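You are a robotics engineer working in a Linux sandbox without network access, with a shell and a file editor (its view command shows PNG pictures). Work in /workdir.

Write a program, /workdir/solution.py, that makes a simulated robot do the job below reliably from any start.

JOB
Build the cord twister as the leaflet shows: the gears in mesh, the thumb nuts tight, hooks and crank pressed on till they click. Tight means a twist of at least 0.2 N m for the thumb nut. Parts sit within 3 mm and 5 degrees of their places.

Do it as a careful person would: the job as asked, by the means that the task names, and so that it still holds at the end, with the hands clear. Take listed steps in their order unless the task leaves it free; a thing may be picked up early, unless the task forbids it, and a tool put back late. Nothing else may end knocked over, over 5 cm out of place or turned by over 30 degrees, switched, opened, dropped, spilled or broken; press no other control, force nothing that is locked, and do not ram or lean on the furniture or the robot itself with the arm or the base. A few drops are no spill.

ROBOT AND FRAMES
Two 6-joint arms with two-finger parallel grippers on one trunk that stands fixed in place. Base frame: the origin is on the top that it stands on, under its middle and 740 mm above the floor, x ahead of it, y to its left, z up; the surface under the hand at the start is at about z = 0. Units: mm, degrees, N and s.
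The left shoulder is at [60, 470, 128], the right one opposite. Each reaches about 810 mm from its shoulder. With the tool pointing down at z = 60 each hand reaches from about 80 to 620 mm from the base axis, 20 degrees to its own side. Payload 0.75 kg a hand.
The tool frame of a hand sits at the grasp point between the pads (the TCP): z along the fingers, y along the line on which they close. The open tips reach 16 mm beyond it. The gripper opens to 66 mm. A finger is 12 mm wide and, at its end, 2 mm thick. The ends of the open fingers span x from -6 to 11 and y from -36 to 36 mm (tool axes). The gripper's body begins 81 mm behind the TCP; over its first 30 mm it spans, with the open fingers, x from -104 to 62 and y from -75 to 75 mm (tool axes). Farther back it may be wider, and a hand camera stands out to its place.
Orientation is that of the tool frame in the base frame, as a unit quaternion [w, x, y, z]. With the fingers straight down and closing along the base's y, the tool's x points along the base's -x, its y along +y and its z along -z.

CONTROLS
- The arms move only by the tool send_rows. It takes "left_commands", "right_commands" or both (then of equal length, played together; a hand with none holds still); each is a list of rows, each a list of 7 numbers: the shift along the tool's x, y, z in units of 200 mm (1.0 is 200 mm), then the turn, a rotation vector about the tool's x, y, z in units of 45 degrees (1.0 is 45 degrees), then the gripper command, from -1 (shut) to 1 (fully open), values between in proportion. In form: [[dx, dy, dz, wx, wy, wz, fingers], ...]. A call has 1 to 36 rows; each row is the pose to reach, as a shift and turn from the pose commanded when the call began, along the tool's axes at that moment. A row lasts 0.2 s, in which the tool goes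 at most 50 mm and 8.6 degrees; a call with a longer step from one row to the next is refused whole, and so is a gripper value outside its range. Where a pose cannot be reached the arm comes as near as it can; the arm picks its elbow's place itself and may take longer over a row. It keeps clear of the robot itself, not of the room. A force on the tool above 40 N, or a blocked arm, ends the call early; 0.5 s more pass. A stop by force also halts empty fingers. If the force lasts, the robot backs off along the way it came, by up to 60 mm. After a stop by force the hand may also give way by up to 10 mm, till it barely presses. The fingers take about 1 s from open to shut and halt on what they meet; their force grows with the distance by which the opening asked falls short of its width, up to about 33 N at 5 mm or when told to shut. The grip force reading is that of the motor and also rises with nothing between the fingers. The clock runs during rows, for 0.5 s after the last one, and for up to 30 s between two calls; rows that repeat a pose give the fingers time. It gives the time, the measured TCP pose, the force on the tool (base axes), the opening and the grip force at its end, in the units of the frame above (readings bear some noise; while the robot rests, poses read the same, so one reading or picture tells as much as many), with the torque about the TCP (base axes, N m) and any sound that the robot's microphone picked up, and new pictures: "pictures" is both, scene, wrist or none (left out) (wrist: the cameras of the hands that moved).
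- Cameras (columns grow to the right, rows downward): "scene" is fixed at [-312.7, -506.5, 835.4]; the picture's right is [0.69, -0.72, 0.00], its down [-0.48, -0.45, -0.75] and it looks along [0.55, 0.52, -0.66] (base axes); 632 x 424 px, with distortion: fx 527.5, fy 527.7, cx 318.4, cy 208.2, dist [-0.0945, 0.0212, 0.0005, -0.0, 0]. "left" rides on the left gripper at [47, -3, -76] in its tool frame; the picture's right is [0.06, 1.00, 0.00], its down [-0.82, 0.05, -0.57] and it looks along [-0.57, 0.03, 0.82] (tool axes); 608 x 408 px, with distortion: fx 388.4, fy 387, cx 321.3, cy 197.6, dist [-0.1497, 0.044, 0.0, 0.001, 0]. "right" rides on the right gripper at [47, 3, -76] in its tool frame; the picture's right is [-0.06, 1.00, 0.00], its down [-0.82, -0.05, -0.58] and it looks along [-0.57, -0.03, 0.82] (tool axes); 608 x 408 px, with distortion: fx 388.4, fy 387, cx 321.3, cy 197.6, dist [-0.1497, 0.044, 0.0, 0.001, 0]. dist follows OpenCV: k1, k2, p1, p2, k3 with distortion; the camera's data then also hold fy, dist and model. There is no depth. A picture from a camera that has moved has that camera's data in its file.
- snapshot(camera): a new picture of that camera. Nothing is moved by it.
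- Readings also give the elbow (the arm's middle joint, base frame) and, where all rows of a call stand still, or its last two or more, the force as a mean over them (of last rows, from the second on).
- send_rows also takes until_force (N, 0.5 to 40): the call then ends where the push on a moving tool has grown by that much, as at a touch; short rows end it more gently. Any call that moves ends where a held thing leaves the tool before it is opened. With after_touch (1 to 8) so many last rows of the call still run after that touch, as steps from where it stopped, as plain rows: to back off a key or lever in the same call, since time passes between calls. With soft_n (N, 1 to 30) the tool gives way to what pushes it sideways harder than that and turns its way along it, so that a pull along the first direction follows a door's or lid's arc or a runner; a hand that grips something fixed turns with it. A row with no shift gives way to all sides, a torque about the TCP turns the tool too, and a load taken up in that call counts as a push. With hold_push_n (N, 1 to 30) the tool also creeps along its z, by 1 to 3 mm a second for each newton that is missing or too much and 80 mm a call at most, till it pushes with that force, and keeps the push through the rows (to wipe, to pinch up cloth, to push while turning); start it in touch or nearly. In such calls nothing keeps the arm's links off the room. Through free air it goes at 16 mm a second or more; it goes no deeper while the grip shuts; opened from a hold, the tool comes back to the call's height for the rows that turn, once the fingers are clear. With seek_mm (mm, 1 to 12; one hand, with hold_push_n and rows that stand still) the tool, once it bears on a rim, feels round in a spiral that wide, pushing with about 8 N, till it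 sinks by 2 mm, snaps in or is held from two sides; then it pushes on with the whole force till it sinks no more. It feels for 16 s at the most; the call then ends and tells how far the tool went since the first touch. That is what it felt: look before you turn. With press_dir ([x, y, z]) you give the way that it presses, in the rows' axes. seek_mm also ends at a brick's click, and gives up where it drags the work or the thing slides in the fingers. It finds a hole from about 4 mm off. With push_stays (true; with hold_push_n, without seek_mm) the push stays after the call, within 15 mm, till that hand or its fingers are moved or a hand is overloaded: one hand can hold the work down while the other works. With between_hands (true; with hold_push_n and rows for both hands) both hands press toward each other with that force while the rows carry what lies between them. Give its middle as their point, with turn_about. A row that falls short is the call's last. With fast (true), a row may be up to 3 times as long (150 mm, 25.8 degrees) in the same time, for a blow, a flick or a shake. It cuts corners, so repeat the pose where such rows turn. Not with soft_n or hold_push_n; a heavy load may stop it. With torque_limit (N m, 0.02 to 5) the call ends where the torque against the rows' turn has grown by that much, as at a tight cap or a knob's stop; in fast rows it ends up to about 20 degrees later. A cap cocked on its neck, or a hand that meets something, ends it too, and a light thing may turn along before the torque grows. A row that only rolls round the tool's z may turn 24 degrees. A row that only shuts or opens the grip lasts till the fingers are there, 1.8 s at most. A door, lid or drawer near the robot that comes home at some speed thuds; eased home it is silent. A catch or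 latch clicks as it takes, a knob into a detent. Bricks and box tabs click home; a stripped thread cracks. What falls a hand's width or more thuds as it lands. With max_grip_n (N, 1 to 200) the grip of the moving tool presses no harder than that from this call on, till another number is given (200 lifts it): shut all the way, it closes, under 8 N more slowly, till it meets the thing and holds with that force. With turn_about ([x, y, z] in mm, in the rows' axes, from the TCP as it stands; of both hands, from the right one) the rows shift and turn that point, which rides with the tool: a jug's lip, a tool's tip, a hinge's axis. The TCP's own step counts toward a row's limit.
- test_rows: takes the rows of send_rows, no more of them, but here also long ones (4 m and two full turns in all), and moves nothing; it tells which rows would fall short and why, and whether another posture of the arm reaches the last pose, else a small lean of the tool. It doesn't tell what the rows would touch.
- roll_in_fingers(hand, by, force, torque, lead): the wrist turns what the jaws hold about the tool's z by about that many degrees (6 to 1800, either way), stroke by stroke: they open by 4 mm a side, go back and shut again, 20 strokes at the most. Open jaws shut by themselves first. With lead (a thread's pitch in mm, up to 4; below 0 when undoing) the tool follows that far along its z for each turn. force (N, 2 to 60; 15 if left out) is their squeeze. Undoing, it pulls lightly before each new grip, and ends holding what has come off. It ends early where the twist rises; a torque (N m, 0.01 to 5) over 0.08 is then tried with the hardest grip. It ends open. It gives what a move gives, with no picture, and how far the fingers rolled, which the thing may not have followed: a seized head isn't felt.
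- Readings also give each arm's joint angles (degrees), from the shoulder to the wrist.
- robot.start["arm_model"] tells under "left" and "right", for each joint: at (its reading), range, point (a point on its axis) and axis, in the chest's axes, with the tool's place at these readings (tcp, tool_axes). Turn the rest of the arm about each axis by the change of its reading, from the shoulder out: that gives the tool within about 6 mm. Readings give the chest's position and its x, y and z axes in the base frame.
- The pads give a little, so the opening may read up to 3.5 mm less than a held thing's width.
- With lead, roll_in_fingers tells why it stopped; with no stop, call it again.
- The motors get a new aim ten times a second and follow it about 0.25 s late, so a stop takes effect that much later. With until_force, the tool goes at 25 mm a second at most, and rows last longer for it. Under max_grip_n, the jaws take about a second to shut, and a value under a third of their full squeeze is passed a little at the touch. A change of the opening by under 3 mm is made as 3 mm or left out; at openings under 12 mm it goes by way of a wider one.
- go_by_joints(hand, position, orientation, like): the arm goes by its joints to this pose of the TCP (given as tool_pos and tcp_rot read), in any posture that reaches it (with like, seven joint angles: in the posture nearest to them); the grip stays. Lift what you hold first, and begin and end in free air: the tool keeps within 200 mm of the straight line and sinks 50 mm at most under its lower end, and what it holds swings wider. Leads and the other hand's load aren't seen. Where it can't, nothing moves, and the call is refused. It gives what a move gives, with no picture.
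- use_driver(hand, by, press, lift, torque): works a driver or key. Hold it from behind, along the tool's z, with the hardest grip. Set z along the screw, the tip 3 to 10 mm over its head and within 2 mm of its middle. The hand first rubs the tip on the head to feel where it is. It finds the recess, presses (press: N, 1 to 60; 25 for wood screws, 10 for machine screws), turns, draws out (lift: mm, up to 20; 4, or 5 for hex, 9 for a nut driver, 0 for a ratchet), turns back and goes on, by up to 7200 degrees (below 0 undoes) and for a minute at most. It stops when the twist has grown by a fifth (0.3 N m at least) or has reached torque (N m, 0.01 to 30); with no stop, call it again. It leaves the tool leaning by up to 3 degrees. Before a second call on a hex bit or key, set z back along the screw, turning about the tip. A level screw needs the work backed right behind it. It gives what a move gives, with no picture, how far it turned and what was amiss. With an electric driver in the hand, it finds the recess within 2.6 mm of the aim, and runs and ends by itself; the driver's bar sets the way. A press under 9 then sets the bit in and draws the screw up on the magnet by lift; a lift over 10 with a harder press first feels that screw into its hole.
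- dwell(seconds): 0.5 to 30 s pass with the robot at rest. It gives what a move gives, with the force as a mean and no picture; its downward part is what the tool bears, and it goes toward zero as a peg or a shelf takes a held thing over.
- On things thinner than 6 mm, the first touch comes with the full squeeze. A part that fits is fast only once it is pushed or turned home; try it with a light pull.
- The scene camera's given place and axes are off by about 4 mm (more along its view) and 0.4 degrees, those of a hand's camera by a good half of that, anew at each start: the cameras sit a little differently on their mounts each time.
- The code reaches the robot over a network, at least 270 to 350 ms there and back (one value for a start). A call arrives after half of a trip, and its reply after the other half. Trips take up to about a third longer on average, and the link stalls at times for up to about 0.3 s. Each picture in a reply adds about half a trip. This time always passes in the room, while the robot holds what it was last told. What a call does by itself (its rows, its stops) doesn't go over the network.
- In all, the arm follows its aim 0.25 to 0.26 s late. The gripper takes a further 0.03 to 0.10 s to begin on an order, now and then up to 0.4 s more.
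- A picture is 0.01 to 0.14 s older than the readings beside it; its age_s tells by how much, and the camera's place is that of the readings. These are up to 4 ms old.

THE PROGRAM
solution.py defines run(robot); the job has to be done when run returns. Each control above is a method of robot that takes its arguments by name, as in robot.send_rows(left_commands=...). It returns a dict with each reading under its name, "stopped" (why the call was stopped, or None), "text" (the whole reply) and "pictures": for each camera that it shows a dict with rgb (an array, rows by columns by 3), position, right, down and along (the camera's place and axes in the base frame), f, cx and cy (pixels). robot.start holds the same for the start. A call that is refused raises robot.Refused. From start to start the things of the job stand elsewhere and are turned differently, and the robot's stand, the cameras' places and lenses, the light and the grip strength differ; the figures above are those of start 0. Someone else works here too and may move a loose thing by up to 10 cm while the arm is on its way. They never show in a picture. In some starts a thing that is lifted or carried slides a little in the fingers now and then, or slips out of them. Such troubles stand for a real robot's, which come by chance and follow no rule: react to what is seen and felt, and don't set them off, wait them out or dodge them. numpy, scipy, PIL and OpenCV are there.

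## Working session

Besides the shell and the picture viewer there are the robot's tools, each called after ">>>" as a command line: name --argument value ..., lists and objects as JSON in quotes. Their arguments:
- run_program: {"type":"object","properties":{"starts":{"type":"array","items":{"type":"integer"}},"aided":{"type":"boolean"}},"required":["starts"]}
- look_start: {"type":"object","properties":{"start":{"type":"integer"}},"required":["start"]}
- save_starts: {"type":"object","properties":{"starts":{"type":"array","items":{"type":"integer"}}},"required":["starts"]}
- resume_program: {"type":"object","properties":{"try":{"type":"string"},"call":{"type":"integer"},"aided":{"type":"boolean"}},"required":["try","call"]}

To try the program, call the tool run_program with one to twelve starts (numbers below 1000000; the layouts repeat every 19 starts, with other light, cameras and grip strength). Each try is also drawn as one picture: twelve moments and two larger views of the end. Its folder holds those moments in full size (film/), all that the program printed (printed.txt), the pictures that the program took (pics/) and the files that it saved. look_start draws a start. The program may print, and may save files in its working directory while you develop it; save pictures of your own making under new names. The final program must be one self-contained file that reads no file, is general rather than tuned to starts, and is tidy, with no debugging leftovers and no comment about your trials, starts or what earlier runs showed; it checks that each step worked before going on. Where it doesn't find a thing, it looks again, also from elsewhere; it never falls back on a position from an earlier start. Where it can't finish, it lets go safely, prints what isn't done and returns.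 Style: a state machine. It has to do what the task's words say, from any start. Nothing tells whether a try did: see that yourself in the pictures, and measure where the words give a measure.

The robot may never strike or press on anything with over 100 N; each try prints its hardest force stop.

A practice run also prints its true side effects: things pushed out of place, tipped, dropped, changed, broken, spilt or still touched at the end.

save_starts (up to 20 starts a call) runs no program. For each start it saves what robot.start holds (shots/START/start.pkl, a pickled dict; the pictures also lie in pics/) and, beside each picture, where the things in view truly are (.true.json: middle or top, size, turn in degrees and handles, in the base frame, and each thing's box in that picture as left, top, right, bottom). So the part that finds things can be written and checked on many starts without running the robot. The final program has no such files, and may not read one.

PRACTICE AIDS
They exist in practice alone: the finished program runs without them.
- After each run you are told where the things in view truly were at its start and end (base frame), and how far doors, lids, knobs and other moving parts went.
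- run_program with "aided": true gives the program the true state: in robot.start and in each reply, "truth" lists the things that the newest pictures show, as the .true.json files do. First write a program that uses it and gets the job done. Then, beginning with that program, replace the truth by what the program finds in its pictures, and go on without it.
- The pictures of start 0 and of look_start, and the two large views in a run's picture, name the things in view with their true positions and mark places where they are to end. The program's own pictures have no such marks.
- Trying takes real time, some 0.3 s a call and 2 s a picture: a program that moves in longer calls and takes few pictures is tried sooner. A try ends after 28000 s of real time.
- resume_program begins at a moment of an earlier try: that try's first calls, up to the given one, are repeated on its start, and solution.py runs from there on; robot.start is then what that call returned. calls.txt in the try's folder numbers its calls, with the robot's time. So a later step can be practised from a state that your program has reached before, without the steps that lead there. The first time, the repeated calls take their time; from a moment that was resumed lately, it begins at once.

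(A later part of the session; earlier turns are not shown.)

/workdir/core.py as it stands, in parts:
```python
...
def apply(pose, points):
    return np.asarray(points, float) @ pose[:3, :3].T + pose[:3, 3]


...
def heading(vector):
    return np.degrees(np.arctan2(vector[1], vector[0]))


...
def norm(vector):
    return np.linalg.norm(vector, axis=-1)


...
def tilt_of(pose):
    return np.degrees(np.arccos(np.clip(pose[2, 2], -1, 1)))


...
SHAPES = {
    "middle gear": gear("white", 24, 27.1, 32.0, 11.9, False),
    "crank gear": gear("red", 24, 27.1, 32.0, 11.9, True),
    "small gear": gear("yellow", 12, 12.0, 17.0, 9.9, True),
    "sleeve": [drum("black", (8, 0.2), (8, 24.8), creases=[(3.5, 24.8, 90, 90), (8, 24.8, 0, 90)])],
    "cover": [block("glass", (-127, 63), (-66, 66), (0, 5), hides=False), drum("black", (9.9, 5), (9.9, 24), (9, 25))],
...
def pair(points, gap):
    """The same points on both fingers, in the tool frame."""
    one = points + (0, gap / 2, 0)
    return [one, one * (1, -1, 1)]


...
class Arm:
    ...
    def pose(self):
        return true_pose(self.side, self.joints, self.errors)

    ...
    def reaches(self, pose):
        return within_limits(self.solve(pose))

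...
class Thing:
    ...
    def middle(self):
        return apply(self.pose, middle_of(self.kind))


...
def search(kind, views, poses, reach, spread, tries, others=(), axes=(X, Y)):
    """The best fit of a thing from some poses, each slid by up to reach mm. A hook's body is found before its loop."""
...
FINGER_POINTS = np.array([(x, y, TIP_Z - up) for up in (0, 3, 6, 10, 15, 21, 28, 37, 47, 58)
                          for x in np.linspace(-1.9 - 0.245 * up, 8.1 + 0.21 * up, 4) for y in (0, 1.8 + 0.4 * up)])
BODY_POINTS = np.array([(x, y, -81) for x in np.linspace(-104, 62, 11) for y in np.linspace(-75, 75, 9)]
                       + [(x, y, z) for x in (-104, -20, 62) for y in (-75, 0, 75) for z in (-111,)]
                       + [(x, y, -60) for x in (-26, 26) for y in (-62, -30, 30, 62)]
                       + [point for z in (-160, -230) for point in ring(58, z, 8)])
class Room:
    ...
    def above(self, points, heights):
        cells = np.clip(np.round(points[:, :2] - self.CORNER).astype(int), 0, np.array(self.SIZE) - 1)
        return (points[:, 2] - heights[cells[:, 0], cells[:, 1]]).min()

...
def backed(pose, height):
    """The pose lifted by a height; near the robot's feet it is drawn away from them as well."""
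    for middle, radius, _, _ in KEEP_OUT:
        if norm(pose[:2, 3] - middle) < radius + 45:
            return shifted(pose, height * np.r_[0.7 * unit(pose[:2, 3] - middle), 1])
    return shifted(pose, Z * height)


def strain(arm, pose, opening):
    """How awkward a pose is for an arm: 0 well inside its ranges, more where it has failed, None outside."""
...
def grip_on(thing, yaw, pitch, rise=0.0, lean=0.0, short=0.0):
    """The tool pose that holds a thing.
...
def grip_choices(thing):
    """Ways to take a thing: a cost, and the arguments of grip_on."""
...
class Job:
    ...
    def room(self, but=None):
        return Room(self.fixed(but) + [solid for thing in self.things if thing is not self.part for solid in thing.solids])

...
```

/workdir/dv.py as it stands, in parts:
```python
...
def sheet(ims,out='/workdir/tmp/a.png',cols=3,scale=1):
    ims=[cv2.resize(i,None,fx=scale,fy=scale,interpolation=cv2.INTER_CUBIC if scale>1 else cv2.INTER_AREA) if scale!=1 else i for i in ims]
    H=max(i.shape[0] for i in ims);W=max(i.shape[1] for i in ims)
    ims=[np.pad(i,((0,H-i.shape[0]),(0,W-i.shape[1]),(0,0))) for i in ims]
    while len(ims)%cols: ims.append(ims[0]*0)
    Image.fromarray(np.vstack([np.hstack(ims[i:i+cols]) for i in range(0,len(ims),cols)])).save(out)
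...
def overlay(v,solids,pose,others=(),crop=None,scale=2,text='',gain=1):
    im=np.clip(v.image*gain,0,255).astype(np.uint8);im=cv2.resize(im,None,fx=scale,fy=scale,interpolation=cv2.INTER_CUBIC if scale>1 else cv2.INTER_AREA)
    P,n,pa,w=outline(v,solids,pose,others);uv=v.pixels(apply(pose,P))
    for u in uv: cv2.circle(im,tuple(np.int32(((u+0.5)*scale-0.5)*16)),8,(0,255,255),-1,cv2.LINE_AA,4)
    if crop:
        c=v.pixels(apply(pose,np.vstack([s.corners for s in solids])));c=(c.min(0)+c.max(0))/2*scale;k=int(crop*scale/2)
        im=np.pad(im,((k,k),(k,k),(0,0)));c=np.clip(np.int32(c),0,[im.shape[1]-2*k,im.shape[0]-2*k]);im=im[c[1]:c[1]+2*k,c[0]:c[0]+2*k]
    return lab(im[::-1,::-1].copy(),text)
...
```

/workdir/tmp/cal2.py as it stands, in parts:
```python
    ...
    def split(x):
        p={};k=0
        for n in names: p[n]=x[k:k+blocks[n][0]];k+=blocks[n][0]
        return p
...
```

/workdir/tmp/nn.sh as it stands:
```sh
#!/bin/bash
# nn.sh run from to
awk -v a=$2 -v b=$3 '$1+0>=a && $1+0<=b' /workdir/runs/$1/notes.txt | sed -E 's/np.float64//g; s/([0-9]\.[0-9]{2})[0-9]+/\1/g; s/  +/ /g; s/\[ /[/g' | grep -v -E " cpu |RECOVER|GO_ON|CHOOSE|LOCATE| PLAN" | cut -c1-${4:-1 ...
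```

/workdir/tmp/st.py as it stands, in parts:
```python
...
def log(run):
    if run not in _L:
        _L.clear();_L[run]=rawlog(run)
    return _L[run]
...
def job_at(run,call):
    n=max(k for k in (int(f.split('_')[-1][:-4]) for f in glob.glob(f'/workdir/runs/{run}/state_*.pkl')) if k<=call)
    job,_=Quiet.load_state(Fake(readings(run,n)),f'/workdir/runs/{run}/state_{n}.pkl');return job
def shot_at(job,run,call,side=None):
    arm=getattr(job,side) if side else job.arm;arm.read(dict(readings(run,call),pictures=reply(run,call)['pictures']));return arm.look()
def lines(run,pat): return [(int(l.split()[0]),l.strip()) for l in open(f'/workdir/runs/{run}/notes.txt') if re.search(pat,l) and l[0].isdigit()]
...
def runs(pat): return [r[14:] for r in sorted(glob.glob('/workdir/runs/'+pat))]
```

>>> run_program --starts '[57,59,60,61,63,65,66,68,70,71,73,75]' --aided true

```text
start 57: the program ran to its end; ended at 2139 s after 514 calls; force stops 0; side effects: none; picture: runs/037_start57/film.png
truly, at the start (base frame, mm): twister base middle [315.0, 140.0, 29.0], turned -90.0 degrees; middle gear middle [382.0, 505.0, 11.0], turned 144.0 degrees; crank gear middle [150.0, 177.0, 21.0], turned -100.0 degrees; small gear middle [263.0, 445.0, 21.0], turned -137.0 degrees; spacer sleeve middle [252.0, 291.0, 13.0], turned 146.0 degrees; small gear middle [441.0, 153.0, 21.0], turned -147.0 degrees; spacer sleeve middle [228.0, 523.0, 13.0], turned -180.0 degrees; small gear middle [430.0, 321.0, 21.0], turned 6.0 degrees; spacer sleeve middle [147.0, 348.0, 13.0], turned 149.0 degrees; cover plate middle [150.0, -105.0, 13.0], turned -5.0 degrees; thumb nut middle [433.0, 89.0, 7.0], turned 26.0 degrees; cord hook middle [472.0, -211.0, 8.0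], turned 113.0 degrees; thumb nut middle [360.0, 341.0, 7.0], turned -108.0 degrees; cord hook middle [53.0, 90.0, 8.0], turned 35.0 degrees; thumb nut middle [312.0, -213.0, 7.0], turned 123.0 degrees; cord hook middle [295.0, -59.0, 8.0], turned -78.0 degrees
truly, at the end (base frame, mm): twister base middle [315.0, 140.0, 29.0], turned -90.0 degrees; middle gear middle [315.0, 115.0, 24.0], turned 90.0 degrees; crank gear middle [315.0, 175.0, 34.0], turned -67.0 degrees; small gear middle [315.0, 69.0, 34.0], turned 136.0 degrees; spacer sleeve middle [252.0, 291.0, 13.0], turned 146.0 degrees; small gear middle [354.0, 138.0, 34.0], turned -44.0 degrees; spacer sleeve middle [228.0, 523.0, 13.0], turned -180.0 degrees; small gear middle [394.0, 310.0, 11.0], turned 96.0 degrees; spacer sleeve middle [147.0, 348.0, 13.0], turned 149.0 degrees; cover plate middle [150.0, -105.0, 13.0], turned -5.0 degrees; thumb nut middle [433.0, 89.0, 7.0], turned 26.0 degrees; cord hook middle [472.0, -211.0, 8.0], turned 113.0 degrees; thumb nut middle [360.0, 341.0, 7.0], turned -108.0 degrees; cord hook middle [53.0, 90.0, 8.0], turned 35.0 degrees; thumb nut middle [312.0, -213.0, 7.0], turned 123.0 degrees; cord hook middle [295.0, -59.0, 8.0], turned -78.0 degrees
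Step 2, carry: dropped on purpose
Step 4, carry: dropped on purpose
Step 4, plan: the small gear cannot be taken
Step 4, plan: the small gear cannot be taken
Step 4, plan: the small gear cannot be taken
Step 5, plan: the small gear cannot be taken
Step 5, plan: the small gear cannot be taken
Step 5, plan: the small gear cannot be taken
Step 5, plan: the small gear cannot be taken
Step 5, plan: the small gear cannot be taken
Step 5, plan: the small gear cannot be taken
Step 5, plan: the small gear cannot be taken
done 4 of 16 calls 515 cpu 277

start 59: the program ran to its end; ended at 2112 s after 491 calls; force stops 0; side effects: none; picture: runs/037_start59/film.png
truly, at the start (base frame, mm): twister base middle [317.0, 150.0, 29.0], turned -107.0 degrees; middle gear middle [362.0, 489.0, 11.0], turned -108.0 degrees; crank gear middle [40.0, 275.0, 21.0], turned 130.0 degrees; small gear middle [201.0, 469.0, 21.0], turned 76.0 degrees; spacer sleeve middle [191.0, 191.0, 13.0], turned 152.0 degrees; small gear middle [167.0, 133.0, 21.0], turned -96.0 degrees; spacer sleeve middle [384.0, 301.0, 13.0], turned 134.0 degrees; small gear middle [283.0, 421.0, 21.0], turned -56.0 degrees; spacer sleeve middle [120.0, 231.0, 13.0], turned -177.0 degrees; cover plate middle [157.0, -194.0, 13.0], turned 178.0 degrees; thumb nut middle [94.0, 60.0, 7.0], turned -64.0 degrees; cord hook middle [447.0, 49.0, 8.0], turned -129.0 degrees; thumb nut middle [166.0, 240.0, 7.0], turned -139.0 degrees; cord hook middle [246.0, -11.0, 8.0], turned -158.0 degrees; thumb nut middle [259.0, 313.0, 7.0], turned 50.0 degrees; cord hook middle [355.0, -13.0, 9.0], turned 50.0 degrees
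truly, at the end (base frame, mm): twister base middle [317.0, 150.0, 29.0], turned -107.0 degrees; middle gear middle [310.0, 125.0, 24.0], turned -167.0 degrees; crank gear middle [327.0, 183.0, 34.0], turned 171.0 degrees; small gear middle [175.0, 505.0, 11.0], turned -24.0 degrees; spacer sleeve middle [191.0, 191.0, 13.0], turned 152.0 degrees; small gear middle [354.0, 136.0, 34.0], turned -32.0 degrees; spacer sleeve middle [384.0, 301.0, 13.0], turned 134.0 degrees; small gear middle [296.0, 82.0, 34.0], turned -92.0 degrees; spacer sleeve middle [120.0, 231.0, 13.0], turned -177.0 degrees; cover plate middle [157.0, -194.0, 13.0], turned 178.0 degrees; thumb nut middle [94.0, 60.0, 7.0], turned -64.0 degrees; cord hook middle [447.0, 49.0, 8.0], turned -129.0 degrees; thumb nut middle [166.0, 240.0, 7.0], turned -139.0 degrees; cord hook middle [246.0, -11.0, 8.0], turned -158.0 degrees; thumb nut middle [259.0, 313.0, 7.0], turned 50.0 degrees; cord hook middle [355.0, -13.0, 9.0], turned 50.0 degrees
Step 1, carry: dropped on purpose
Step 2, carry: dropped on purpose
Step 3, locate: the small gear is not where it was
Step 4, carry: dropped on purpose
Step 5, choose: no small gear is to be seen
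Step 5, plan: the small gear cannot be taken
Step 5, plan: the small gear cannot be taken
Step 5, plan: the small gear cannot be taken
Step 5, plan: the small gear cannot be taken
Step 5, plan: the small gear cannot be taken
Step 5, plan: the small gear cannot be taken
done 4 of 16 calls 492 cpu 271

start 60: the program ran to its end; ended at 1258 s after 284 calls; force stops 0; side effects: none; picture: runs/037_start60/film.png
truly, at the start (base frame, mm): twister base middle [272.0, 140.0, 29.0], turned -85.0 degrees; middle gear middle [222.0, 508.0, 11.0], turned -104.0 degrees; crank gear middle [211.0, 410.0, 21.0], turned 64.0 degrees; small gear middle [461.0, 243.0, 21.0], turned 106.0 degrees; spacer sleeve middle [454.0, 6.0, 13.0], turned -75.0 degrees; small gear middle [409.0, 539.0, 21.0], turned -161.0 degrees; spacer sleeve middle [282.0, 404.0, 13.0], turned -16.0 degrees; small gear middle [449.0, 306.0, 21.0], turned 15.0 degrees; spacer sleeve middle [396.0, 320.0, 13.0], turned 67.0 degrees; cover plate middle [194.0, -160.0, 13.0], turned 61.0 degrees; thumb nut middle [286.0, 354.0, 7.0], turned -171.0 degrees; cord hook middle [410.0, -144.0, 6.0], turned 2.0 degrees; thumb nut middle [387.0, 255.0, 7.0], turned 79.0 degrees; cord hook middle [428.0, 66.0, 8.0], turned -159.0 degrees; thumb nut middle [122.0, 27.0, 7.0], turned -167.0 degrees; cord hook middle [452.0, 149.0, 8.0], turned 34.0 degrees
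truly, at the end (base frame, mm): twister base middle [272.0, 140.0, 29.0], turned -85.0 degrees; middle gear middle [274.0, 115.0, 24.0], turned -175.0 degrees; crank gear middle [231.0, 440.0, 16.0], turned -104.0 degrees; small gear middle [461.0, 243.0, 21.0], turned 106.0 degrees; spacer sleeve middle [454.0, 6.0, 13.0], turned -75.0 degrees; small gear middle [409.0, 539.0, 21.0], turned -161.0 degrees; spacer sleeve middle [282.0, 404.0, 13.0], turned -16.0 degrees; small gear middle [449.0, 306.0, 21.0], turned 15.0 degrees; spacer sleeve middle [396.0, 320.0, 13.0], turned 67.0 degrees; cover plate middle [194.0, -160.0, 13.0], turned 61.0 degrees; thumb nut middle [286.0, 354.0, 7.0], turned -171.0 degrees; cord hook middle [410.0, -144.0, 6.0], turned 2.0 degrees; thumb nut middle [387.0, 255.0, 7.0], turned 79.0 degrees; cord hook middle [428.0, 66.0, 8.0], turned -159.0 degrees; thumb nut middle [122.0, 27.0, 7.0], turned -167.0 degrees; cord hook middle [452.0, 149.0, 8.0], turned 34.0 degrees
Step 2, carry: dropped on purpose
Step 2, choose: no crank gear is to be seen
Step 2, choose: no crank gear is to be seen
Step 2, choose: no crank gear is to be seen
Step 2, choose: no crank gear is to be seen
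Step 2, choose: no crank gear is to be seen
done 1 of 16 calls 285 cpu 193

start 61: the program ran to its end; ended at 2302 s after 738 calls; force stops 0; side effects: tw nut1 on the floor; picture: runs/037_start61/film.png
truly, at the start (base frame, mm): twister base middle [335.0, 126.0, 29.0], turned -90.0 degrees; middle gear middle [229.0, 328.0, 11.0], turned -178.0 degrees; crank gear middle [473.0, 423.0, 21.0], turned 99.0 degrees; small gear middle [247.0, 473.0, 21.0], turned -166.0 degrees; spacer sleeve middle [370.0, 272.0, 13.0], turned -10.0 degrees; small gear middle [323.0, 510.0, 21.0], turned -133.0 degrees; spacer sleeve middle [295.0, 400.0, 13.0], turned -7.0 degrees; small gear middle [141.0, 133.0, 21.0], turned 128.0 degrees; spacer sleeve middle [162.0, 198.0, 13.0], turned 58.0 degrees; cover plate middle [139.0, -72.0, 13.0], turned 87.0 degrees; thumb nut middle [221.0, 99.0, 7.0], turned -115.0 degrees; cord hook middle [299.0, -53.0, 8.0], turned -120.0 degrees; thumb nut middle [131.0, 245.0, 7.0], turned -135.0 degrees; cord hook middle [523.0, -109.0, 8.0], turned 158.0 degrees; thumb nut middle [83.0, 327.0, 7.0], turned 164.0 degrees; cord hook middle [306.0, -104.0, 8.0], turned -176.0 degrees
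truly, at the end (base frame, mm): twister base middle [335.0, 126.0, 29.0], turned -90.0 degrees; middle gear middle [335.0, 101.0, 24.0], turned -180.0 degrees; crank gear middle [335.0, 161.0, 34.0], turned 23.0 degrees; small gear middle [335.0, 56.0, 34.0], turned 135.0 degrees; spacer sleeve middle [335.0, 214.0, 24.0], turned -18.0 degrees; small gear middle [374.0, 124.0, 34.0], turned -134.0 degrees; spacer sleeve middle [387.0, 69.0, 24.0], turned -82.0 degrees; small gear middle [296.0, 124.0, 34.0], turned 135.0 degrees; spacer sleeve middle [283.0, 68.0, 24.0], turned -143.0 degrees; cover plate middle [334.0, 133.0, 49.0], turned -90.0 degrees; thumb nut middle [387.0, 68.0, 54.0], turned -109.0 degrees; cord hook middle [299.0, -53.0, 8.0], turned -120.0 degrees; cord hook middle [523.0, -109.0, 8.0], turned 158.0 degrees; thumb nut middle [334.0, 214.0, 54.0], turned -159.0 degrees; cord hook middle [306.0, -104.0, 8.0], turned -176.0 degrees; hand crank middle [434.0, -173.0, 15.0], turned -8.0 degrees
Step 1, carry: dropped on purpose
Step 1, grasp: stopped in row 5 (left hand): the held thing left the tool; the commanded pose is now the measured one
Step 2, carry: dropped on purpose
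Step 4, carry: dropped on purpose
Step 6, carry: dropped on purpose
Step 8, carry: dropped on purpose
Step 10, carry: dropped on purpose
Step 12, carry: dropped on purpose
done 11 of 16 calls 739 cpu 229

start 63: the program ran to its end; ended at 2460 s after 633 calls; force stops 0; side effects: none; picture: runs/037_start63/film.png
truly, at the start (base frame, mm): twister base middle [318.0, 92.0, 29.0], turned -87.0 degrees; middle gear middle [132.0, 80.0, 11.0], turned 121.0 degrees; crank gear middle [143.0, 317.0, 21.0], turned 74.0 degrees; small gear middle [287.0, 407.0, 21.0], turned -151.0 degrees; spacer sleeve middle [261.0, 281.0, 13.0], turned -173.0 degrees; small gear middle [115.0, 237.0, 21.0], turned 110.0 degrees; spacer sleeve middle [320.0, 237.0, 13.0], turned 170.0 degrees; small gear middle [391.0, 410.0, 21.0], turned -26.0 degrees; spacer sleeve middle [449.0, 92.0, 13.0], turned 134.0 degrees; cover plate middle [208.0, -183.0, 13.0], turned 52.0 degrees; thumb nut middle [463.0, 220.0, 7.0], turned 50.0 degrees; cord hook middle [343.0, -270.0, 8.0], turned -137.0 degrees; thumb nut middle [425.0, 157.0, 7.0], turned -86.0 degrees; cord hook middle [462.0, 45.0, 8.0], turned -118.0 degrees; thumb nut middle [349.0, 320.0, 7.0], turned 12.0 degrees; cord hook middle [544.0, -226.0, 8.0], turned -80.0 degrees
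truly, at the end (base frame, mm): twister base middle [318.0, 92.0, 29.0], turned -87.0 degrees; middle gear middle [320.0, 67.0, 24.0], turned 139.0 degrees; crank gear middle [316.0, 127.0, 34.0], turned 84.0 degrees; small gear middle [358.0, 91.0, 34.0], turned -134.0 degrees; spacer sleeve middle [314.0, 179.0, 24.0], turned 177.0 degrees; small gear middle [279.0, 88.0, 34.0], turned 136.0 degrees; spacer sleeve middle [330.0, 175.0, 18.0], turned 139.0 degrees; small gear middle [322.0, 21.0, 34.0], turned -104.0 degrees; spacer sleeve middle [373.0, 36.0, 24.0], turned 142.0 degrees; cover plate middle [208.0, -183.0, 13.0], turned 52.0 degrees; thumb nut middle [463.0, 220.0, 7.0], turned 50.0 degrees; cord hook middle [343.0, -270.0, 8.0], turned -137.0 degrees; thumb nut middle [425.0, 157.0, 7.0], turned -86.0 degrees; cord hook middle [462.0, 45.0, 8.0], turned -118.0 degrees; thumb nut middle [349.0, 320.0, 7.0], turned 12.0 degrees; cord hook middle [544.0, -226.0, 8.0], turned -80.0 degrees
Step 1, carry: dropped on purpose
Step 3, locate: the small gear is not where it was
Step 3, carry: dropped on purpose
Step 5, carry: dropped on purpose
Step 7, carry: dropped on purpose
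Step 8, choose: no sleeve is to be seen
Step 8, choose: no sleeve is to be seen
Step 8, choose: no sleeve is to be seen
Step 8, choose: no sleeve is to be seen
Step 8, choose: no sleeve is to be seen
Step 8, choose: no sleeve is to be seen
done 7 of 16 calls 634 cpu 297

start 65: the program ran to its end; ended at 2302 s after 743 calls; force stops 0; side effects: none; picture: runs/037_start65/film.png
truly, at the start (base frame, mm): twister base middle [291.0, 143.0, 29.0], turned -87.0 degrees; middle gear middle [433.0, 100.0, 11.0], turned 91.0 degrees; crank gear middle [562.0, 411.0, 21.0], turned -55.0 degrees; small gear middle [281.0, 391.0, 21.0], turned 58.0 degrees; spacer sleeve middle [127.0, 365.0, 13.0], turned 129.0 degrees; small gear middle [410.0, 431.0, 21.0], turned 123.0 degrees; spacer sleeve middle [462.0, 341.0, 13.0], turned 159.0 degrees; small gear middle [214.0, 489.0, 21.0], turned 162.0 degrees; spacer sleeve middle [214.0, 337.0, 13.0], turned 53.0 degrees; cover plate middle [272.0, -121.0, 13.0], turned -83.0 degrees; thumb nut middle [67.0, 155.0, 7.0], turned 68.0 degrees; cord hook middle [416.0, 209.0, 8.0], turned -4.0 degrees; thumb nut middle [120.0, 114.0, 7.0], turned 123.0 degrees; cord hook middle [151.0, -10.0, 8.0], turned 90.0 degrees; thumb nut middle [175.0, 277.0, 7.0], turned 4.0 degrees; cord hook middle [76.0, -28.0, 8.0], turned 165.0 degrees
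truly, at the end (base frame, mm): twister base middle [292.0, 143.0, 29.0], turned -87.0 degrees; middle gear middle [293.0, 118.0, 24.0], turned 108.0 degrees; crank gear middle [290.0, 178.0, 34.0], turned -109.0 degrees; small gear middle [296.0, 73.0, 34.0], turned 18.0 degrees; spacer sleeve middle [347.0, 87.0, 24.0], turned -137.0 degrees; small gear middle [253.0, 138.0, 34.0], turned 78.0 degrees; spacer sleeve middle [243.0, 82.0, 24.0], turned 45.0 degrees; small gear middle [331.0, 143.0, 34.0], turned 138.0 degrees; spacer sleeve middle [287.0, 231.0, 24.0], turned -168.0 degrees; cover plate middle [292.0, 149.0, 49.0], turned -87.0 degrees; thumb nut middle [-6.0, 155.0, 7.0], turned 68.0 degrees; cord hook middle [416.0, 209.0, 8.0], turned -4.0 degrees; thumb nut middle [347.0, 88.0, 54.0], turned 148.0 degrees; cord hook middle [151.0, -10.0, 8.0], turned 90.0 degrees; thumb nut middle [287.0, 231.0, 54.0], turned -141.0 degrees; cord hook middle [76.0, -28.0, 8.0], turned 165.0 degrees
Step 1, insert: the middle gear does not go on
Step 2, carry: dropped on purpose
Step 4, carry: dropped on purpose
Step 6, carry: dropped on purpose
Step 6, insert: the sleeve does not go on
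Step 8, carry: dropped on purpose
Step 8, insert: the sleeve does not go on
Step 9, locate: the cover is not where it was
Step 10, carry: dropped on purpose
Step 12, carry: dropped on purpose
done 11 of 16 calls 744 cpu 230

start 66: the program ran to its end; ended at 2313 s after 764 calls; force stops 0; side effects: none; picture: runs/037_start66/film.png
truly, at the start (base frame, mm): twister base middle [297.0, 154.0, 29.0], turned -94.0 degrees; middle gear middle [434.0, 238.0, 11.0], turned 160.0 degrees; crank gear middle [77.0, 273.0, 21.0], turned -20.0 degrees; small gear middle [252.0, 378.0, 21.0], turned 152.0 degrees; spacer sleeve middle [326.0, 510.0, 13.0], turned 5.0 degrees; small gear middle [229.0, 456.0, 21.0], turned 10.0 degrees; spacer sleeve middle [336.0, 432.0, 13.0], turned 150.0 degrees; small gear middle [158.0, 279.0, 21.0], turned -170.0 degrees; spacer sleeve middle [291.0, 443.0, 13.0], turned 126.0 degrees; cover plate middle [261.0, -126.0, 13.0], turned -89.0 degrees; thumb nut middle [363.0, 351.0, 7.0], turned 88.0 degrees; cord hook middle [428.0, -192.0, 8.0], turned -127.0 degrees; thumb nut middle [102.0, -15.0, 7.0], turned -64.0 degrees; cord hook middle [421.0, -54.0, 16.0], turned -69.0 degrees; thumb nut middle [175.0, 81.0, 7.0], turned -57.0 degrees; cord hook middle [124.0, 116.0, 8.0], turned 24.0 degrees
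truly, at the end (base frame, mm): twister base middle [297.0, 154.0, 29.0], turned -94.0 degrees; middle gear middle [295.0, 129.0, 24.0], turned 98.0 degrees; crank gear middle [300.0, 189.0, 34.0], turned 36.0 degrees; small gear middle [292.0, 84.0, 34.0], turned 136.0 degrees; spacer sleeve middle [241.0, 101.0, 24.0], turned -75.0 degrees; small gear middle [258.0, 155.0, 34.0], turned -44.0 degrees; spacer sleeve middle [345.0, 92.0, 24.0], turned 149.0 degrees; small gear middle [336.0, 149.0, 34.0], turned -165.0 degrees; spacer sleeve middle [304.0, 241.0, 24.0], turned 76.0 degrees; cover plate middle [298.0, 161.0, 49.0], turned -95.0 degrees; thumb nut middle [304.0, 242.0, 54.0], turned 76.0 degrees; cord hook middle [428.0, -192.0, 8.0], turned -127.0 degrees; thumb nut middle [241.0, 100.0, 54.0], turned -96.0 degrees; cord hook middle [336.0, 148.0, 67.0], turned -139.0 degrees; thumb nut middle [345.0, 92.0, 54.0], turned -75.0 degrees; cord hook middle [292.0, 84.0, 67.0], turned 132.0 degrees
Step 1, carry: dropped on purpose
Step 2, locate: the crank gear is not where it was
Step 3, carry: dropped on purpose
Step 5, carry: dropped on purpose
Step 7, carry: dropped on purpose
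Step 9, carry: dropped on purpose
Step 11, carry: dropped on purpose
Step 13, carry: dropped on purpose
done 13 of 16 calls 765 cpu 213

start 68: the program ran to its end; ended at 1267 s after 282 calls; force stops 0; side effects: none; picture: runs/037_start68/film.png
truly, at the start (base frame, mm): twister base middle [328.0, 152.0, 29.0], turned -89.0 degrees; middle gear middle [390.0, 491.0, 11.0], turned 131.0 degrees; crank gear middle [346.0, 383.0, 21.0], turned 31.0 degrees; small gear middle [185.0, 314.0, 21.0], turned 52.0 degrees; spacer sleeve middle [269.0, 392.0, 13.0], turned -127.0 degrees; small gear middle [103.0, 126.0, 21.0], turned -45.0 degrees; spacer sleeve middle [250.0, 537.0, 13.0], turned 45.0 degrees; small gear middle [448.0, 264.0, 21.0], turned -133.0 degrees; spacer sleeve middle [236.0, 335.0, 13.0], turned 46.0 degrees; cover plate middle [174.0, -183.0, 13.0], turned 167.0 degrees; thumb nut middle [434.0, 33.0, 7.0], turned 93.0 degrees; cord hook middle [178.0, 107.0, 8.0], turned -98.0 degrees; thumb nut middle [461.0, 90.0, 7.0], turned -50.0 degrees; cord hook middle [431.0, -152.0, 16.0], turned 130.0 degrees; thumb nut middle [66.0, 186.0, 7.0], turned 178.0 degrees; cord hook middle [524.0, -213.0, 8.0], turned 89.0 degrees
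truly, at the end (base frame, mm): twister base middle [328.0, 152.0, 29.0], turned -89.0 degrees; middle gear middle [329.0, 127.0, 24.0], turned 79.0 degrees; crank gear middle [356.0, 392.0, 16.0], turned -29.0 degrees; small gear middle [185.0, 314.0, 21.0], turned 52.0 degrees; spacer sleeve middle [269.0, 392.0, 13.0], turned -127.0 degrees; small gear middle [103.0, 126.0, 21.0], turned -45.0 degrees; spacer sleeve middle [250.0, 537.0, 13.0], turned 45.0 degrees; small gear middle [448.0, 264.0, 21.0], turned -133.0 degrees; spacer sleeve middle [236.0, 335.0, 13.0], turned 46.0 degrees; cover plate middle [174.0, -183.0, 13.0], turned 167.0 degrees; thumb nut middle [434.0, 33.0, 7.0], turned 93.0 degrees; cord hook middle [178.0, 107.0, 8.0], turned -98.0 degrees; thumb nut middle [461.0, 90.0, 7.0], turned -50.0 degrees; cord hook middle [431.0, -152.0, 16.0], turned 130.0 degrees; thumb nut middle [66.0, 186.0, 7.0], turned 178.0 degrees; cord hook middle [524.0, -213.0, 8.0], turned 89.0 degrees
Step 2, carry: dropped on purpose
Step 2, choose: no crank gear is to be seen
Step 2, choose: no crank gear is to be seen
Step 2, choose: no crank gear is to be seen
Step 2, choose: no crank gear is to be seen
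Step 2, choose: no crank gear is to be seen
done 1 of 16 calls 283 cpu 206

start 70: the program ran to its end; ended at 2313 s after 821 calls; force stops 0; side effects: none; picture: runs/037_start70/film.png
truly, at the start (base frame, mm): twister base middle [325.0, 143.0, 29.0], turned -90.0 degrees; crank gear middle [121.0, 160.0, 21.0], turned -1.0 degrees; small gear middle [274.0, 421.0, 21.0], turned -152.0 degrees; spacer sleeve middle [212.0, 105.0, 13.0], turned -8.0 degrees; small gear middle [244.0, 538.0, 21.0], turned 153.0 degrees; spacer sleeve middle [283.0, 341.0, 13.0], turned 121.0 degrees; small gear middle [164.0, 298.0, 21.0], turned 67.0 degrees; spacer sleeve middle [353.0, 345.0, 13.0], turned 14.0 degrees; cover plate middle [196.0, -162.0, 13.0], turned -15.0 degrees; thumb nut middle [445.0, 73.0, 7.0], turned 67.0 degrees; cord hook middle [66.0, 72.0, 8.0], turned 30.0 degrees; thumb nut middle [250.0, -13.0, 7.0], turned 168.0 degrees; cord hook middle [470.0, 8.0, 8.0], turned -87.0 degrees; thumb nut middle [434.0, 123.0, 7.0], turned -19.0 degrees; cord hook middle [191.0, 29.0, 8.0], turned -81.0 degrees; hand crank middle [410.0, -152.0, 14.0], turned 123.0 degrees
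truly, at the end (base frame, mm): twister base middle [325.0, 143.0, 29.0], turned -90.0 degrees; middle gear middle [325.0, 117.0, 24.0], turned 47.0 degrees; crank gear middle [325.0, 178.0, 34.0], turned 35.0 degrees; small gear middle [326.0, 72.0, 34.0], turned 166.0 degrees; spacer sleeve middle [274.0, 84.0, 24.0], turned 38.0 degrees; small gear middle [287.0, 140.0, 34.0], turned 72.0 degrees; spacer sleeve middle [324.0, 231.0, 24.0], turned 134.0 degrees; small gear middle [365.0, 141.0, 34.0], turned 74.0 degrees; spacer sleeve middle [377.0, 85.0, 24.0], turned -15.0 degrees; cover plate middle [326.0, 149.0, 49.0], turned -90.0 degrees; thumb nut middle [325.0, 231.0, 54.0], turned -157.0 degrees; cord hook middle [365.0, 141.0, 67.0], turned 134.0 degrees; thumb nut middle [274.0, 84.0, 54.0], turned -166.0 degrees; cord hook middle [286.0, 140.0, 67.0], turned 153.0 degrees; thumb nut middle [378.0, 85.0, 54.0], turned 39.0 degrees; cord hook middle [326.0, 72.0, 67.0], turned 90.0 degrees
Step 2, carry: dropped on purpose
Step 4, carry: dropped on purpose
Step 6, carry: dropped on purpose
Step 8, carry: dropped on purpose
Step 10, carry: dropped on purpose
Step 10, carry: stopped in row 7 (left hand): the held thing left the tool; the commanded pose is now the measured one
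Step 12, carry: dropped on purpose
Step 13, insert: the hook does not go on
Step 14, carry: dropped on purpose
Step 14, locate: the hook is not where it was
done 14 of 16 calls 822 cpu 254

start 71: the program ran to its end; ended at 2160 s after 582 calls; force stops 0; side effects: none; picture: runs/037_start71/film.png
truly, at the start (base frame, mm): twister base middle [360.0, 130.0, 29.0], turned 163.0 degrees; middle gear middle [202.0, 496.0, 11.0], turned -113.0 degrees; crank gear middle [418.0, 508.0, 21.0], turned 39.0 degrees; small gear middle [358.0, 290.0, 21.0], turned 133.0 degrees; spacer sleeve middle [69.0, 219.0, 13.0], turned -9.0 degrees; small gear middle [417.0, 378.0, 21.0], turned 135.0 degrees; spacer sleeve middle [428.0, 319.0, 13.0], turned 134.0 degrees; small gear middle [314.0, 486.0, 21.0], turned -137.0 degrees; spacer sleeve middle [365.0, 356.0, 13.0], turned 162.0 degrees; cover plate middle [220.0, -187.0, 13.0], turned -12.0 degrees; thumb nut middle [174.0, 113.0, 7.0], turned -180.0 degrees; cord hook middle [424.0, 289.0, 8.0], turned 92.0 degrees; thumb nut middle [238.0, -3.0, 7.0], turned 119.0 degrees; cord hook middle [105.0, 24.0, 8.0], turned -31.0 degrees; thumb nut middle [297.0, -66.0, 7.0], turned 48.0 degrees; cord hook middle [438.0, -85.0, 8.0], turned 75.0 degrees
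truly, at the end (base frame, mm): twister base middle [360.0, 130.0, 29.0], turned 163.0 degrees; middle gear middle [336.0, 137.0, 24.0], turned 179.0 degrees; crank gear middle [394.0, 120.0, 34.0], turned -24.0 degrees; small gear middle [292.0, 150.0, 34.0], turned 117.0 degrees; spacer sleeve middle [290.0, 97.0, 24.0], turned 18.0 degrees; small gear middle [347.0, 93.0, 34.0], turned 88.0 degrees; spacer sleeve middle [494.0, 198.0, 7.0], turned 178.0 degrees; small gear middle [369.0, 168.0, 34.0], turned 179.0 degrees; spacer sleeve middle [445.0, 105.0, 24.0], turned 177.0 degrees; cover plate middle [220.0, -187.0, 13.0], turned -12.0 degrees; thumb nut middle [174.0, 113.0, 7.0], turned -180.0 degrees; cord hook middle [424.0, 289.0, 8.0], turned 92.0 degrees; thumb nut middle [238.0, -3.0, 7.0], turned 119.0 degrees; cord hook middle [105.0, 24.0, 8.0], turned -31.0 degrees; thumb nut middle [297.0, -66.0, 7.0], turned 48.0 degrees; cord hook middle [438.0, -85.0, 8.0], turned 75.0 degrees
Step 1, carry: dropped on purpose
Step 3, carry: dropped on purpose
Step 5, carry: dropped on purpose
Step 7, carry: dropped on purpose
Step 8, plan: the sleeve cannot be taken
Step 8, plan: the sleeve cannot be taken
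Step 8, plan: the sleeve cannot be taken
Step 8, plan: the sleeve cannot be taken
Step 8, plan: the sleeve cannot be taken
Step 8, plan: the sleeve cannot be taken
Step 8, plan: the sleeve cannot be taken
done 7 of 16 calls 583 cpu 249

start 73: the program ran to its end; ended at 1231 s after 283 calls; force stops 0; side effects: none; picture: runs/037_start73/film.png
truly, at the start (base frame, mm): twister base middle [315.0, 140.0, 29.0], turned -90.0 degrees; middle gear middle [170.0, 318.0, 11.0], turned 124.0 degrees; crank gear middle [339.0, 296.0, 21.0], turned 4.0 degrees; small gear middle [381.0, 427.0, 21.0], turned 141.0 degrees; spacer sleeve middle [443.0, 136.0, 13.0], turned -40.0 degrees; small gear middle [259.0, 461.0, 21.0], turned 5.0 degrees; spacer sleeve middle [109.0, 209.0, 13.0], turned -33.0 degrees; small gear middle [258.0, 328.0, 21.0], turned 165.0 degrees; spacer sleeve middle [274.0, 543.0, 13.0], turned 83.0 degrees; cover plate middle [176.0, -120.0, 13.0], turned -141.0 degrees; thumb nut middle [458.0, 86.0, 7.0], turned -103.0 degrees; cord hook middle [417.0, -78.0, 16.0], turned -167.0 degrees; thumb nut middle [123.0, 143.0, 7.0], turned 56.0 degrees; cord hook middle [358.0, -172.0, 8.0], turned -7.0 degrees; thumb nut middle [202.0, 186.0, 7.0], turned 110.0 degrees; cord hook middle [466.0, 31.0, 8.0], turned 174.0 degrees
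truly, at the end (base frame, mm): twister base middle [315.0, 140.0, 29.0], turned -90.0 degrees; middle gear middle [315.0, 115.0, 24.0], turned 120.0 degrees; crank gear middle [354.0, 187.0, 32.0], turned -77.0 degrees; small gear middle [381.0, 427.0, 21.0], turned 141.0 degrees; spacer sleeve middle [443.0, 136.0, 13.0], turned -40.0 degrees; small gear middle [259.0, 461.0, 21.0], turned 5.0 degrees; spacer sleeve middle [109.0, 209.0, 13.0], turned -33.0 degrees; small gear middle [258.0, 328.0, 21.0], turned 165.0 degrees; spacer sleeve middle [274.0, 543.0, 13.0], turned 83.0 degrees; cover plate middle [176.0, -120.0, 13.0], turned -141.0 degrees; cord hook middle [417.0, -78.0, 16.0], turned -167.0 degrees; thumb nut middle [123.0, 143.0, 7.0], turned 56.0 degrees; cord hook middle [358.0, -172.0, 8.0], turned -7.0 degrees; thumb nut middle [202.0, 186.0, 7.0], turned 110.0 degrees; cord hook middle [466.0, 31.0, 8.0], turned 174.0 degrees; hand crank middle [544.0, -216.0, 9.0], turned -17.0 degrees
Step 2, carry: dropped on purpose
Step 2, choose: no crank gear is to be seen
Step 2, choose: no crank gear is to be seen
Step 2, choose: no crank gear is to be seen
Step 2, choose: no crank gear is to be seen
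Step 2, choose: no crank gear is to be seen
done 1 of 16 calls 284 cpu 195

start 75: the program ran to its end; ended at 2306 s after 726 calls; force stops 0; side effects: tw nut0 is still touched; picture: runs/037_start75/film.png
truly, at the start (base frame, mm): twister base middle [354.0, 216.0, 29.0], turned -178.0 degrees; middle gear middle [359.0, 379.0, 11.0], turned -6.0 degrees; crank gear middle [301.0, 612.0, 21.0], turned -71.0 degrees; small gear middle [138.0, 68.0, 21.0], turned -161.0 degrees; spacer sleeve middle [129.0, 210.0, 13.0], turned -33.0 degrees; small gear middle [455.0, 632.0, 21.0], turned -78.0 degrees; spacer sleeve middle [309.0, 474.0, 13.0], turned 42.0 degrees; small gear middle [432.0, 337.0, 21.0], turned 73.0 degrees; spacer sleeve middle [444.0, 464.0, 13.0], turned -151.0 degrees; cover plate middle [265.0, -12.0, 13.0], turned 89.0 degrees; thumb nut middle [510.0, 523.0, 7.0], turned -28.0 degrees; cord hook middle [303.0, 379.0, 8.0], turned 9.0 degrees; thumb nut middle [208.0, 399.0, 7.0], turned 83.0 degrees; cord hook middle [447.0, 44.0, 8.0], turned -167.0 degrees; cord hook middle [488.0, -106.0, 8.0], turned -82.0 degrees; hand crank middle [426.0, -27.0, 12.0], turned -146.0 degrees
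truly, at the end (base frame, mm): twister base middle [354.0, 216.0, 29.0], turned -178.0 degrees; middle gear middle [329.0, 215.0, 24.0], turned -43.0 degrees; crank gear middle [390.0, 217.0, 34.0], turned -126.0 degrees; small gear middle [353.0, 177.0, 34.0], turned -135.0 degrees; spacer sleeve middle [442.0, 218.0, 24.0], turned -33.0 degrees; small gear middle [351.0, 254.0, 34.0], turned 165.0 degrees; spacer sleeve middle [295.0, 266.0, 24.0], turned -76.0 degrees; small gear middle [284.0, 213.0, 34.0], turned 105.0 degrees; spacer sleeve middle [298.0, 161.0, 24.0], turned 144.0 degrees; cover plate middle [361.0, 216.0, 49.0], turned -178.0 degrees; thumb nut middle [510.0, 522.0, 46.0], turned -22.0 degrees; cord hook middle [303.0, 379.0, 8.0], turned 9.0 degrees; thumb nut middle [442.0, 218.0, 54.0], turned 50.0 degrees; cord hook middle [447.0, 44.0, 8.0], turned -167.0 degrees; thumb nut middle [298.0, 162.0, 54.0], turned 140.0 degrees; hand crank middle [426.0, -27.0, 12.0], turned -146.0 degrees
Step 2, carry: dropped on purpose
Step 4, locate: the small gear is not where it was
Step 4, carry: dropped on purpose
Step 6, carry: dropped on purpose
Step 8, carry: dropped on purpose
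Step 8, insert: the sleeve does not go on
Step 10, carry: dropped on purpose
Step 12, carry: dropped on purpose
done 11 of 16 calls 727 cpu 233
```

```bash
cd /workdir; export PYTHONPATH=$PYTHONPATH:.:tmp; cat > tmp/t5.py <<'E'
from st import *
tot=collections.Counter()
for run in runs('03[3-7]_*'):
    kind=None;out=[]
    for c,l in lines(run,'.'):
        w=l.split()
        if w[1] in('GRASP','CARRY','PUT_DOWN','INSERT'): kind=' '.join(w[4:-1]);st_=w[1]
        if w[1]=='gripped': tot[kind]+=1;first=True
        if w[1]=='hold' and st_!='INSERT':
            v=np.array(re.search(r'\[(.*?)\]',l).group(1).split(),float)
            if norm(v[:3])>(3.5 if st_=='GRASP' else 2) : out.append('%s %s %s %.1f/%.0f'%(c,st_[0],kind,norm(v[:3]),norm(v[3:])))
        if 'left the tool' in l: out.append('%s OUT %s %s'%(c,st_[0],kind))
    if out: print(run,out)
print(tot)
E
python3 tmp/t5.py | tr -d "'" | cut -c1-260; for r in runs/037*; do echo -n "${r:9} "; grep -E " DROP | truth " $r/notes.txt | awk '/DROP/{printf "| %s%s ", $3,($4=="gear"?"G":""); f=1; next} f&&/truth/{printf "%s ", $NF; f=0}'; echo; done
```

```text
033_start27 [131 C small gear 3.5/4]
034_start27 [286 OUT I nut, 313 OUT C nut, 477 OUT I nut, 617 P hook 15.3/26]
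034_start28 [570 G hook 3.6/4, 653 G crank 4.3/2]
034_start30 [389 OUT I nut]
034_start38 [253 G nut 4.2/2, 462 G nut 3.6/2, 615 G hook 3.8/17, 755 G crank 3.6/4]
035_start39 [127 C small gear 2.9/1]
035_start40 [335 G nut 4.3/2, 619 G hook 4.2/4, 842 G crank 3.7/4]
035_start41 [74 C crank gear 7.6/2, 341 OUT C nut]
035_start44 [324 G nut 3.8/3]
035_start45 [244 OUT C nut]
035_start48 [132 C small gear 2.4/1, 850 OUT G hook]
035_start50 [276 G nut 4.3/2]
035_start55 [278 G nut 6.1/2, 620 G hook 5.0/18]
036_start41 [355 P nut 3.9/4]
037_start57 [72 C crank gear 7.3/42, 143 C small gear 6.4/43]
037_start59 [52 C middle gear 5.5/41, 132 C crank gear 7.5/44, 214 C small gear 3.0/2, 234 C small gear 10.4/33]
037_start60 [77 C crank gear 10.2/45]
037_start61 [56 C middle gear 5.2/38, 122 OUT G middle gear, 157 C crank gear 5.8/16, 258 C small gear 12.2/6, 368 C sleeve 8.9/17, 480 C sleeve 12.3/29, 546 G sleeve 3.7/1, 620 C nut 12.3/36, 727 C nut 13.2/32]
037_start63 [52 C middle gear 11.7/19, 122 C small gear 5.3/19, 224 C small gear 5.5/19, 323 C sleeve 8.3/20]
037_start65 [68 C middle gear 5.2/3, 91 C crank gear 5.4/17, 189 C small gear 4.6/44, 285 C sleeve 12.4/28, 313 G sleeve 3.8/1, 416 C sleeve 13.3/28, 568 C nut 12.2/20, 686 C nut 12.2/36]
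037_start66 [53 C middle gear 8.9/37, 127 C small gear 4.1/44, 206 C small gear 2.2/2, 327 C sleeve 10.7/34, 552 C nut 12.8/32, 641 C hook 5.2/20, 708 C hook 2.8/178]
037_start68 [74 C crank gear 4.1/21]
037_start70 [78 C crank gear 9.0/19, 182 C small gear 9.6/25, 284 C sleeve 8.0/20, 366 C sleeve 12.9/28, 458 C nut 13.6/16, 524 OUT C nut, 625 C nut 12.9/18, 706 C hook 2.2/174, 738 P hook 2.1/2, 753 P hook 7.0/13]
037_start71 [52 C middle gear 7.0/31, 162 C small gear 9.2/0, 227 C small gear 9.3/3, 288 C small gear 3.7/1, 331 C sleeve 13.0/24]
037_start73 [76 C crank gear 7.2/20]
037_start75 [70 C crank gear 6.9/28, 181 C small gear 8.8/4, 284 C sleeve 12.1/20, 404 C sleeve 12.8/20, 556 C nut 8.5/15, 663 C nut 11.9/48]
Counter({small gear: 127, sleeve: 123, hook: 99, nut: 89, middle gear: 49, crank gear: 48, cover: 43, crank: 26})
start57 | crankG 0 | smallG 0 
start59 | middleG 0 | crankG 0 | smallG 0 
start60 | crankG 0 
start61 | middleG 0 | crankG 0 | smallG 0 | sleeve 0 | sleeve 0 | nut 0 | nut 
start63 | middleG 0 | smallG 0 | smallG 0 | sleeve 0 
start65 | crankG 0 | smallG 0 | sleeve 94 | sleeve 0 | nut 0 | nut 0 
start66 | middleG 0 | smallG 0 | smallG 0 | sleeve 0 | cover 0 | nut 0 | hook 0 
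start68 | crankG 0 
start70 | crankG 0 | smallG 0 | sleeve 0 | sleeve 89 | nut 0 | nut 0 | hook 95 
start71 | middleG 0 | smallG 0 | smallG 0 | sleeve 0 
start73 | crankG 0 
start75 | crankG 0 | smallG 0 | sleeve 0 | sleeve 0 | nut 0 | nut 0 
```

```bash
cd /workdir; export PYTHONPATH=$PYTHONPATH:.:tmp; cat > tmp/t6.py <<'E'
from st import *
NM={'nut':'thumb nut','sleeve':'spacer sleeve','cover':'cover plate','hook':'cord hook','crank':'hand crank'}
for run in runs('037_*'):
    L=log(run);out=[]
    for c,l in lines(run,' DROP '):
        kind=re.search(r'DROP (\D+) \d',l).group(1);p=np.array(re.search(r'\[(.*?)\]',l).group(1).split(),float)
        before={};after={}
        def key(t): return tuple(np.round(np.array(t['centre'])/4))
        B=[t for e in L[:c-2] for t in e['o'].get('truth') or [] if t['name']==NM.get(kind,kind)]
        A=[t for e in L[c+1:c+90] for t in e['o'].get('truth') or [] if t['name']==NM.get(kind,kind) and all(norm(np.subtract(t['centre'],b['centre']))>3 for b in B)]
        t=A[0] if A else None
        out.append('%s %s'%(kind[:7],'?' if t is None else 't%d z%d d%d'%(t['tilt'],t['centre'][2],norm((t['centre']-p)[:2]))))
    print(run[9:],' | '.join(out))
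E
python3 tmp/t6.py; for r in 57 59 71; do grep -E "found|things" runs/037_start$r/notes.txt | tail -3 | sed 's/np.float64//g' | cut -c1-150; done; bash tmp/nn.sh 037_start70 505 526 110
```

```text
57 crank g t0 z21 d42 | small g t113 z11 d84
59 middle  t0 z11 d26 | crank g t0 z62 d17 | small g t112 z11 d104
60 crank g t131 z16 d71
61 middle  t0 z11 d89 | crank g t0 z21 d15 | small g t0 z60 d24 | sleeve t180 z13 d77 | sleeve t90 z7 d116 | nut t0 z7 d211 | nut t0 z-733 d422
63 middle  t0 z11 d71 | small g t0 z21 d39 | small g t0 z21 d57 | sleeve t90 z18 d81
65 crank g t0 z21 d46 | small g t0 z21 d53 | sleeve t90 z7 d123 | sleeve t90 z7 d200 | nut t180 z7 d146 | nut t0 z7 d123
66 middle  t0 z11 d70 | small g t0 z21 d62 | small g t0 z60 d25 | sleeve t0 z13 d41 | cover t0 z13 d16 | nut t0 z7 d72 | hook t92 z8 d6
68 crank g t131 z16 d117
70 crank g t1 z63 d31 | small g t0 z21 d77 | sleeve t0 z13 d51 | sleeve t90 z7 d119 | nut t180 z7 d129 | nut t0 z7 d61 | hook t90 z8 d4
71 middle  t0 z11 d21 | small g t0 z21 d81 | small g t0 z21 d41 | sleeve t90 z7 d109
73 crank g t37 z47 d27
75 crank g t0 z21 d49 | small g t0 z21 d116 | sleeve t90 z7 d140 | sleeve t90 z7 d260 | nut t1 z48 d35 | nut t1 z46 d46
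473  things [('peg board', [401.0, -103.0, 11.0], 0.95), ('roll', [400.0, -307.0, 46.0], 0.77), ('cover', [149.0, -105.0, 11.0], 0.98), ('crank', [124
477  found [(array([395.91, 308.03,  11.22]), (0.9202262398391815))]
514  things [('peg board', [400.0, -101.0, 12.0], 0.96), ('roll', [400.0, -306.0, 48.0], 0.8), ('cover', [149.0, -106.0, 11.0], 0.98), ('crank', [124.
446  things [('peg board', [395.0, -100.0, 13.0], 0.97), ('cover', [152.0, -193.0, 13.0], 0.98), ('crank', [529.0, -240.0, 8.0], 0.95), ('small gear',
452  found [(array([173.37, 504.36,  10.21]), (0.9031842737282615))]
491  things [('peg board', [396.0, -101.0, 13.0], 0.91), ('roll', [395.0, -305.0, 48.0], 0.69), ('cover', [153.0, -194.0, 13.0], 0.98), ('crank', [527
539  things [('peg board', [387.0, -144.0, 12.0], 0.9), ('cover', [222.0, -186.0, 12.0], 0.99), ('crank', [474.0, -176.0, 9.0], 0.88), ('nut', [240.0,
543  found [(array([494.29, 201.36,   6.78]), (0.8204852979443144))]
582  things [('peg board', [388.0, -143.0, 12.0], 0.9), ('roll', [401.0, -302.0, 44.0], 0.79), ('cover', [221.0, -186.0, 11.0], 0.99), ('crank', [474.
513 things [('peg board', [375.0, -98.0, 11.0], 0.93), ('roll', [395.0, -304.0, 48.0], 0.65), ('crank', [404.0
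514 choice left [285, 0] 40 True
515 relook nut 0.92 [438.65 74.18 5.39] moved [0.57 0.14 -0.92] tilt 0.1 n110
515 GRASP 9 left nut t=1519
517 relook nut 0.89 [438.52 74.32 5.41] moved [-0.13 0.14 0.02] tilt 0.1 n111
522 gripped 24.4 [-0.14 -0.34 -3.37 0.37 -0.24 -0.09]
523 hold 0.91 n108 [0.11 0.12 -0.08 0.22 0.31 0.24] gap 24.4 n112
523 CARRY 9 left nut t=1530
524 TROUBLE Trouble stopped in row 7 (left hand): the held thing left the tool; the commanded pose is now the 
525 SEEK 9 left nut t=1535
```

```bash
cd /workdir; export PYTHONPATH=$PYTHONPATH:.:tmp; cat > tmp/t2.py <<'E'
from st import *
ims=[]
for run in ('037_start57','037_start59','037_start71'):
  n=[c for c,l in lines(run,' found ')][-1]
  job=job_at(run,n);part=job.part;room=job.room()
  print(run,part.middle,tilt_of(part.pose),'bore',heading(part.pose[:,2]),job.leaflet[:2,3],[(t.kind,t.middle.round()) for t in job.things if norm(t.middle-part.middle)<130 and t is not part])
  for arm in (job.left,job.right):
    R=[]
    for cost,*ch in grip_choices(part):
      tool=grip_on(part,*ch);st_=strain(arm,tool,30)
      if st_ is None: continue
      f=apply(tool,np.vstack(pair(FINGER_POINTS,27)))
      R.append((round(min(room.above(f,room.tight),room.above(apply(tool,BODY_POINTS),room.loose)-4),1),ch,round(room.above(f,room.tight),1),arm.reaches(backed(tool,45))))
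    R.sort(key=lambda r:-r[0]);print(arm.side,len(R),R[:4])
  ims+=[overlay(shot_at(job,run,c),SHAPES[part.kind],part.pose,scale=1) for c in (n-1,)]
sheet(ims)
E
python3 tmp/t2.py | sed 's/np.float64//g'
```

```text
037_start57 [395.04 308.75  12.56] 113.51774097340862 bore -22.02040697463336 [498. 148.] [('nut', array([361., 339.,   7.]))]
left 3 [((-36.6), [0, -22], (6.6), True), ((-88.1), [0, -35], (6.6), True), ((-117.0), [0, -43], (6.6), True)]
right 0 []
037_start59 [174.28 504.68  10.41] 110.27613530815886 bore -92.29011345667203 [498. 142.] []
left 0 []
right 0 []Traceback (most recent call last):
  File "/workdir/tmp/t2.py", line 15, in <module>
    ims+=[overlay(shot_at(job,run,c),SHAPES[part.kind],part.pose,scale=1) for c in (n-1,)]
                  ~~~~~~~^^^^^^^^^^^
  File "/workdir/tmp/st.py", line 26, in shot_at
    arm=getattr(job,side) if side else job.arm;arm.read(dict(readings(run,call),pictures=reply(run,call)['pictures']));return arm.look()
                                                                                                                              ~~~~~~~~^^
  File "/workdir/core.py", line 643, in look
    self.reply = dict(self.reply, pictures=self.robot.snapshot(camera=self.side)["pictures"])
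                                           ^^^^^^^^^^^^^^^^^^^
AttributeError: 'Fake' object has no attribute 'snapshot'
```

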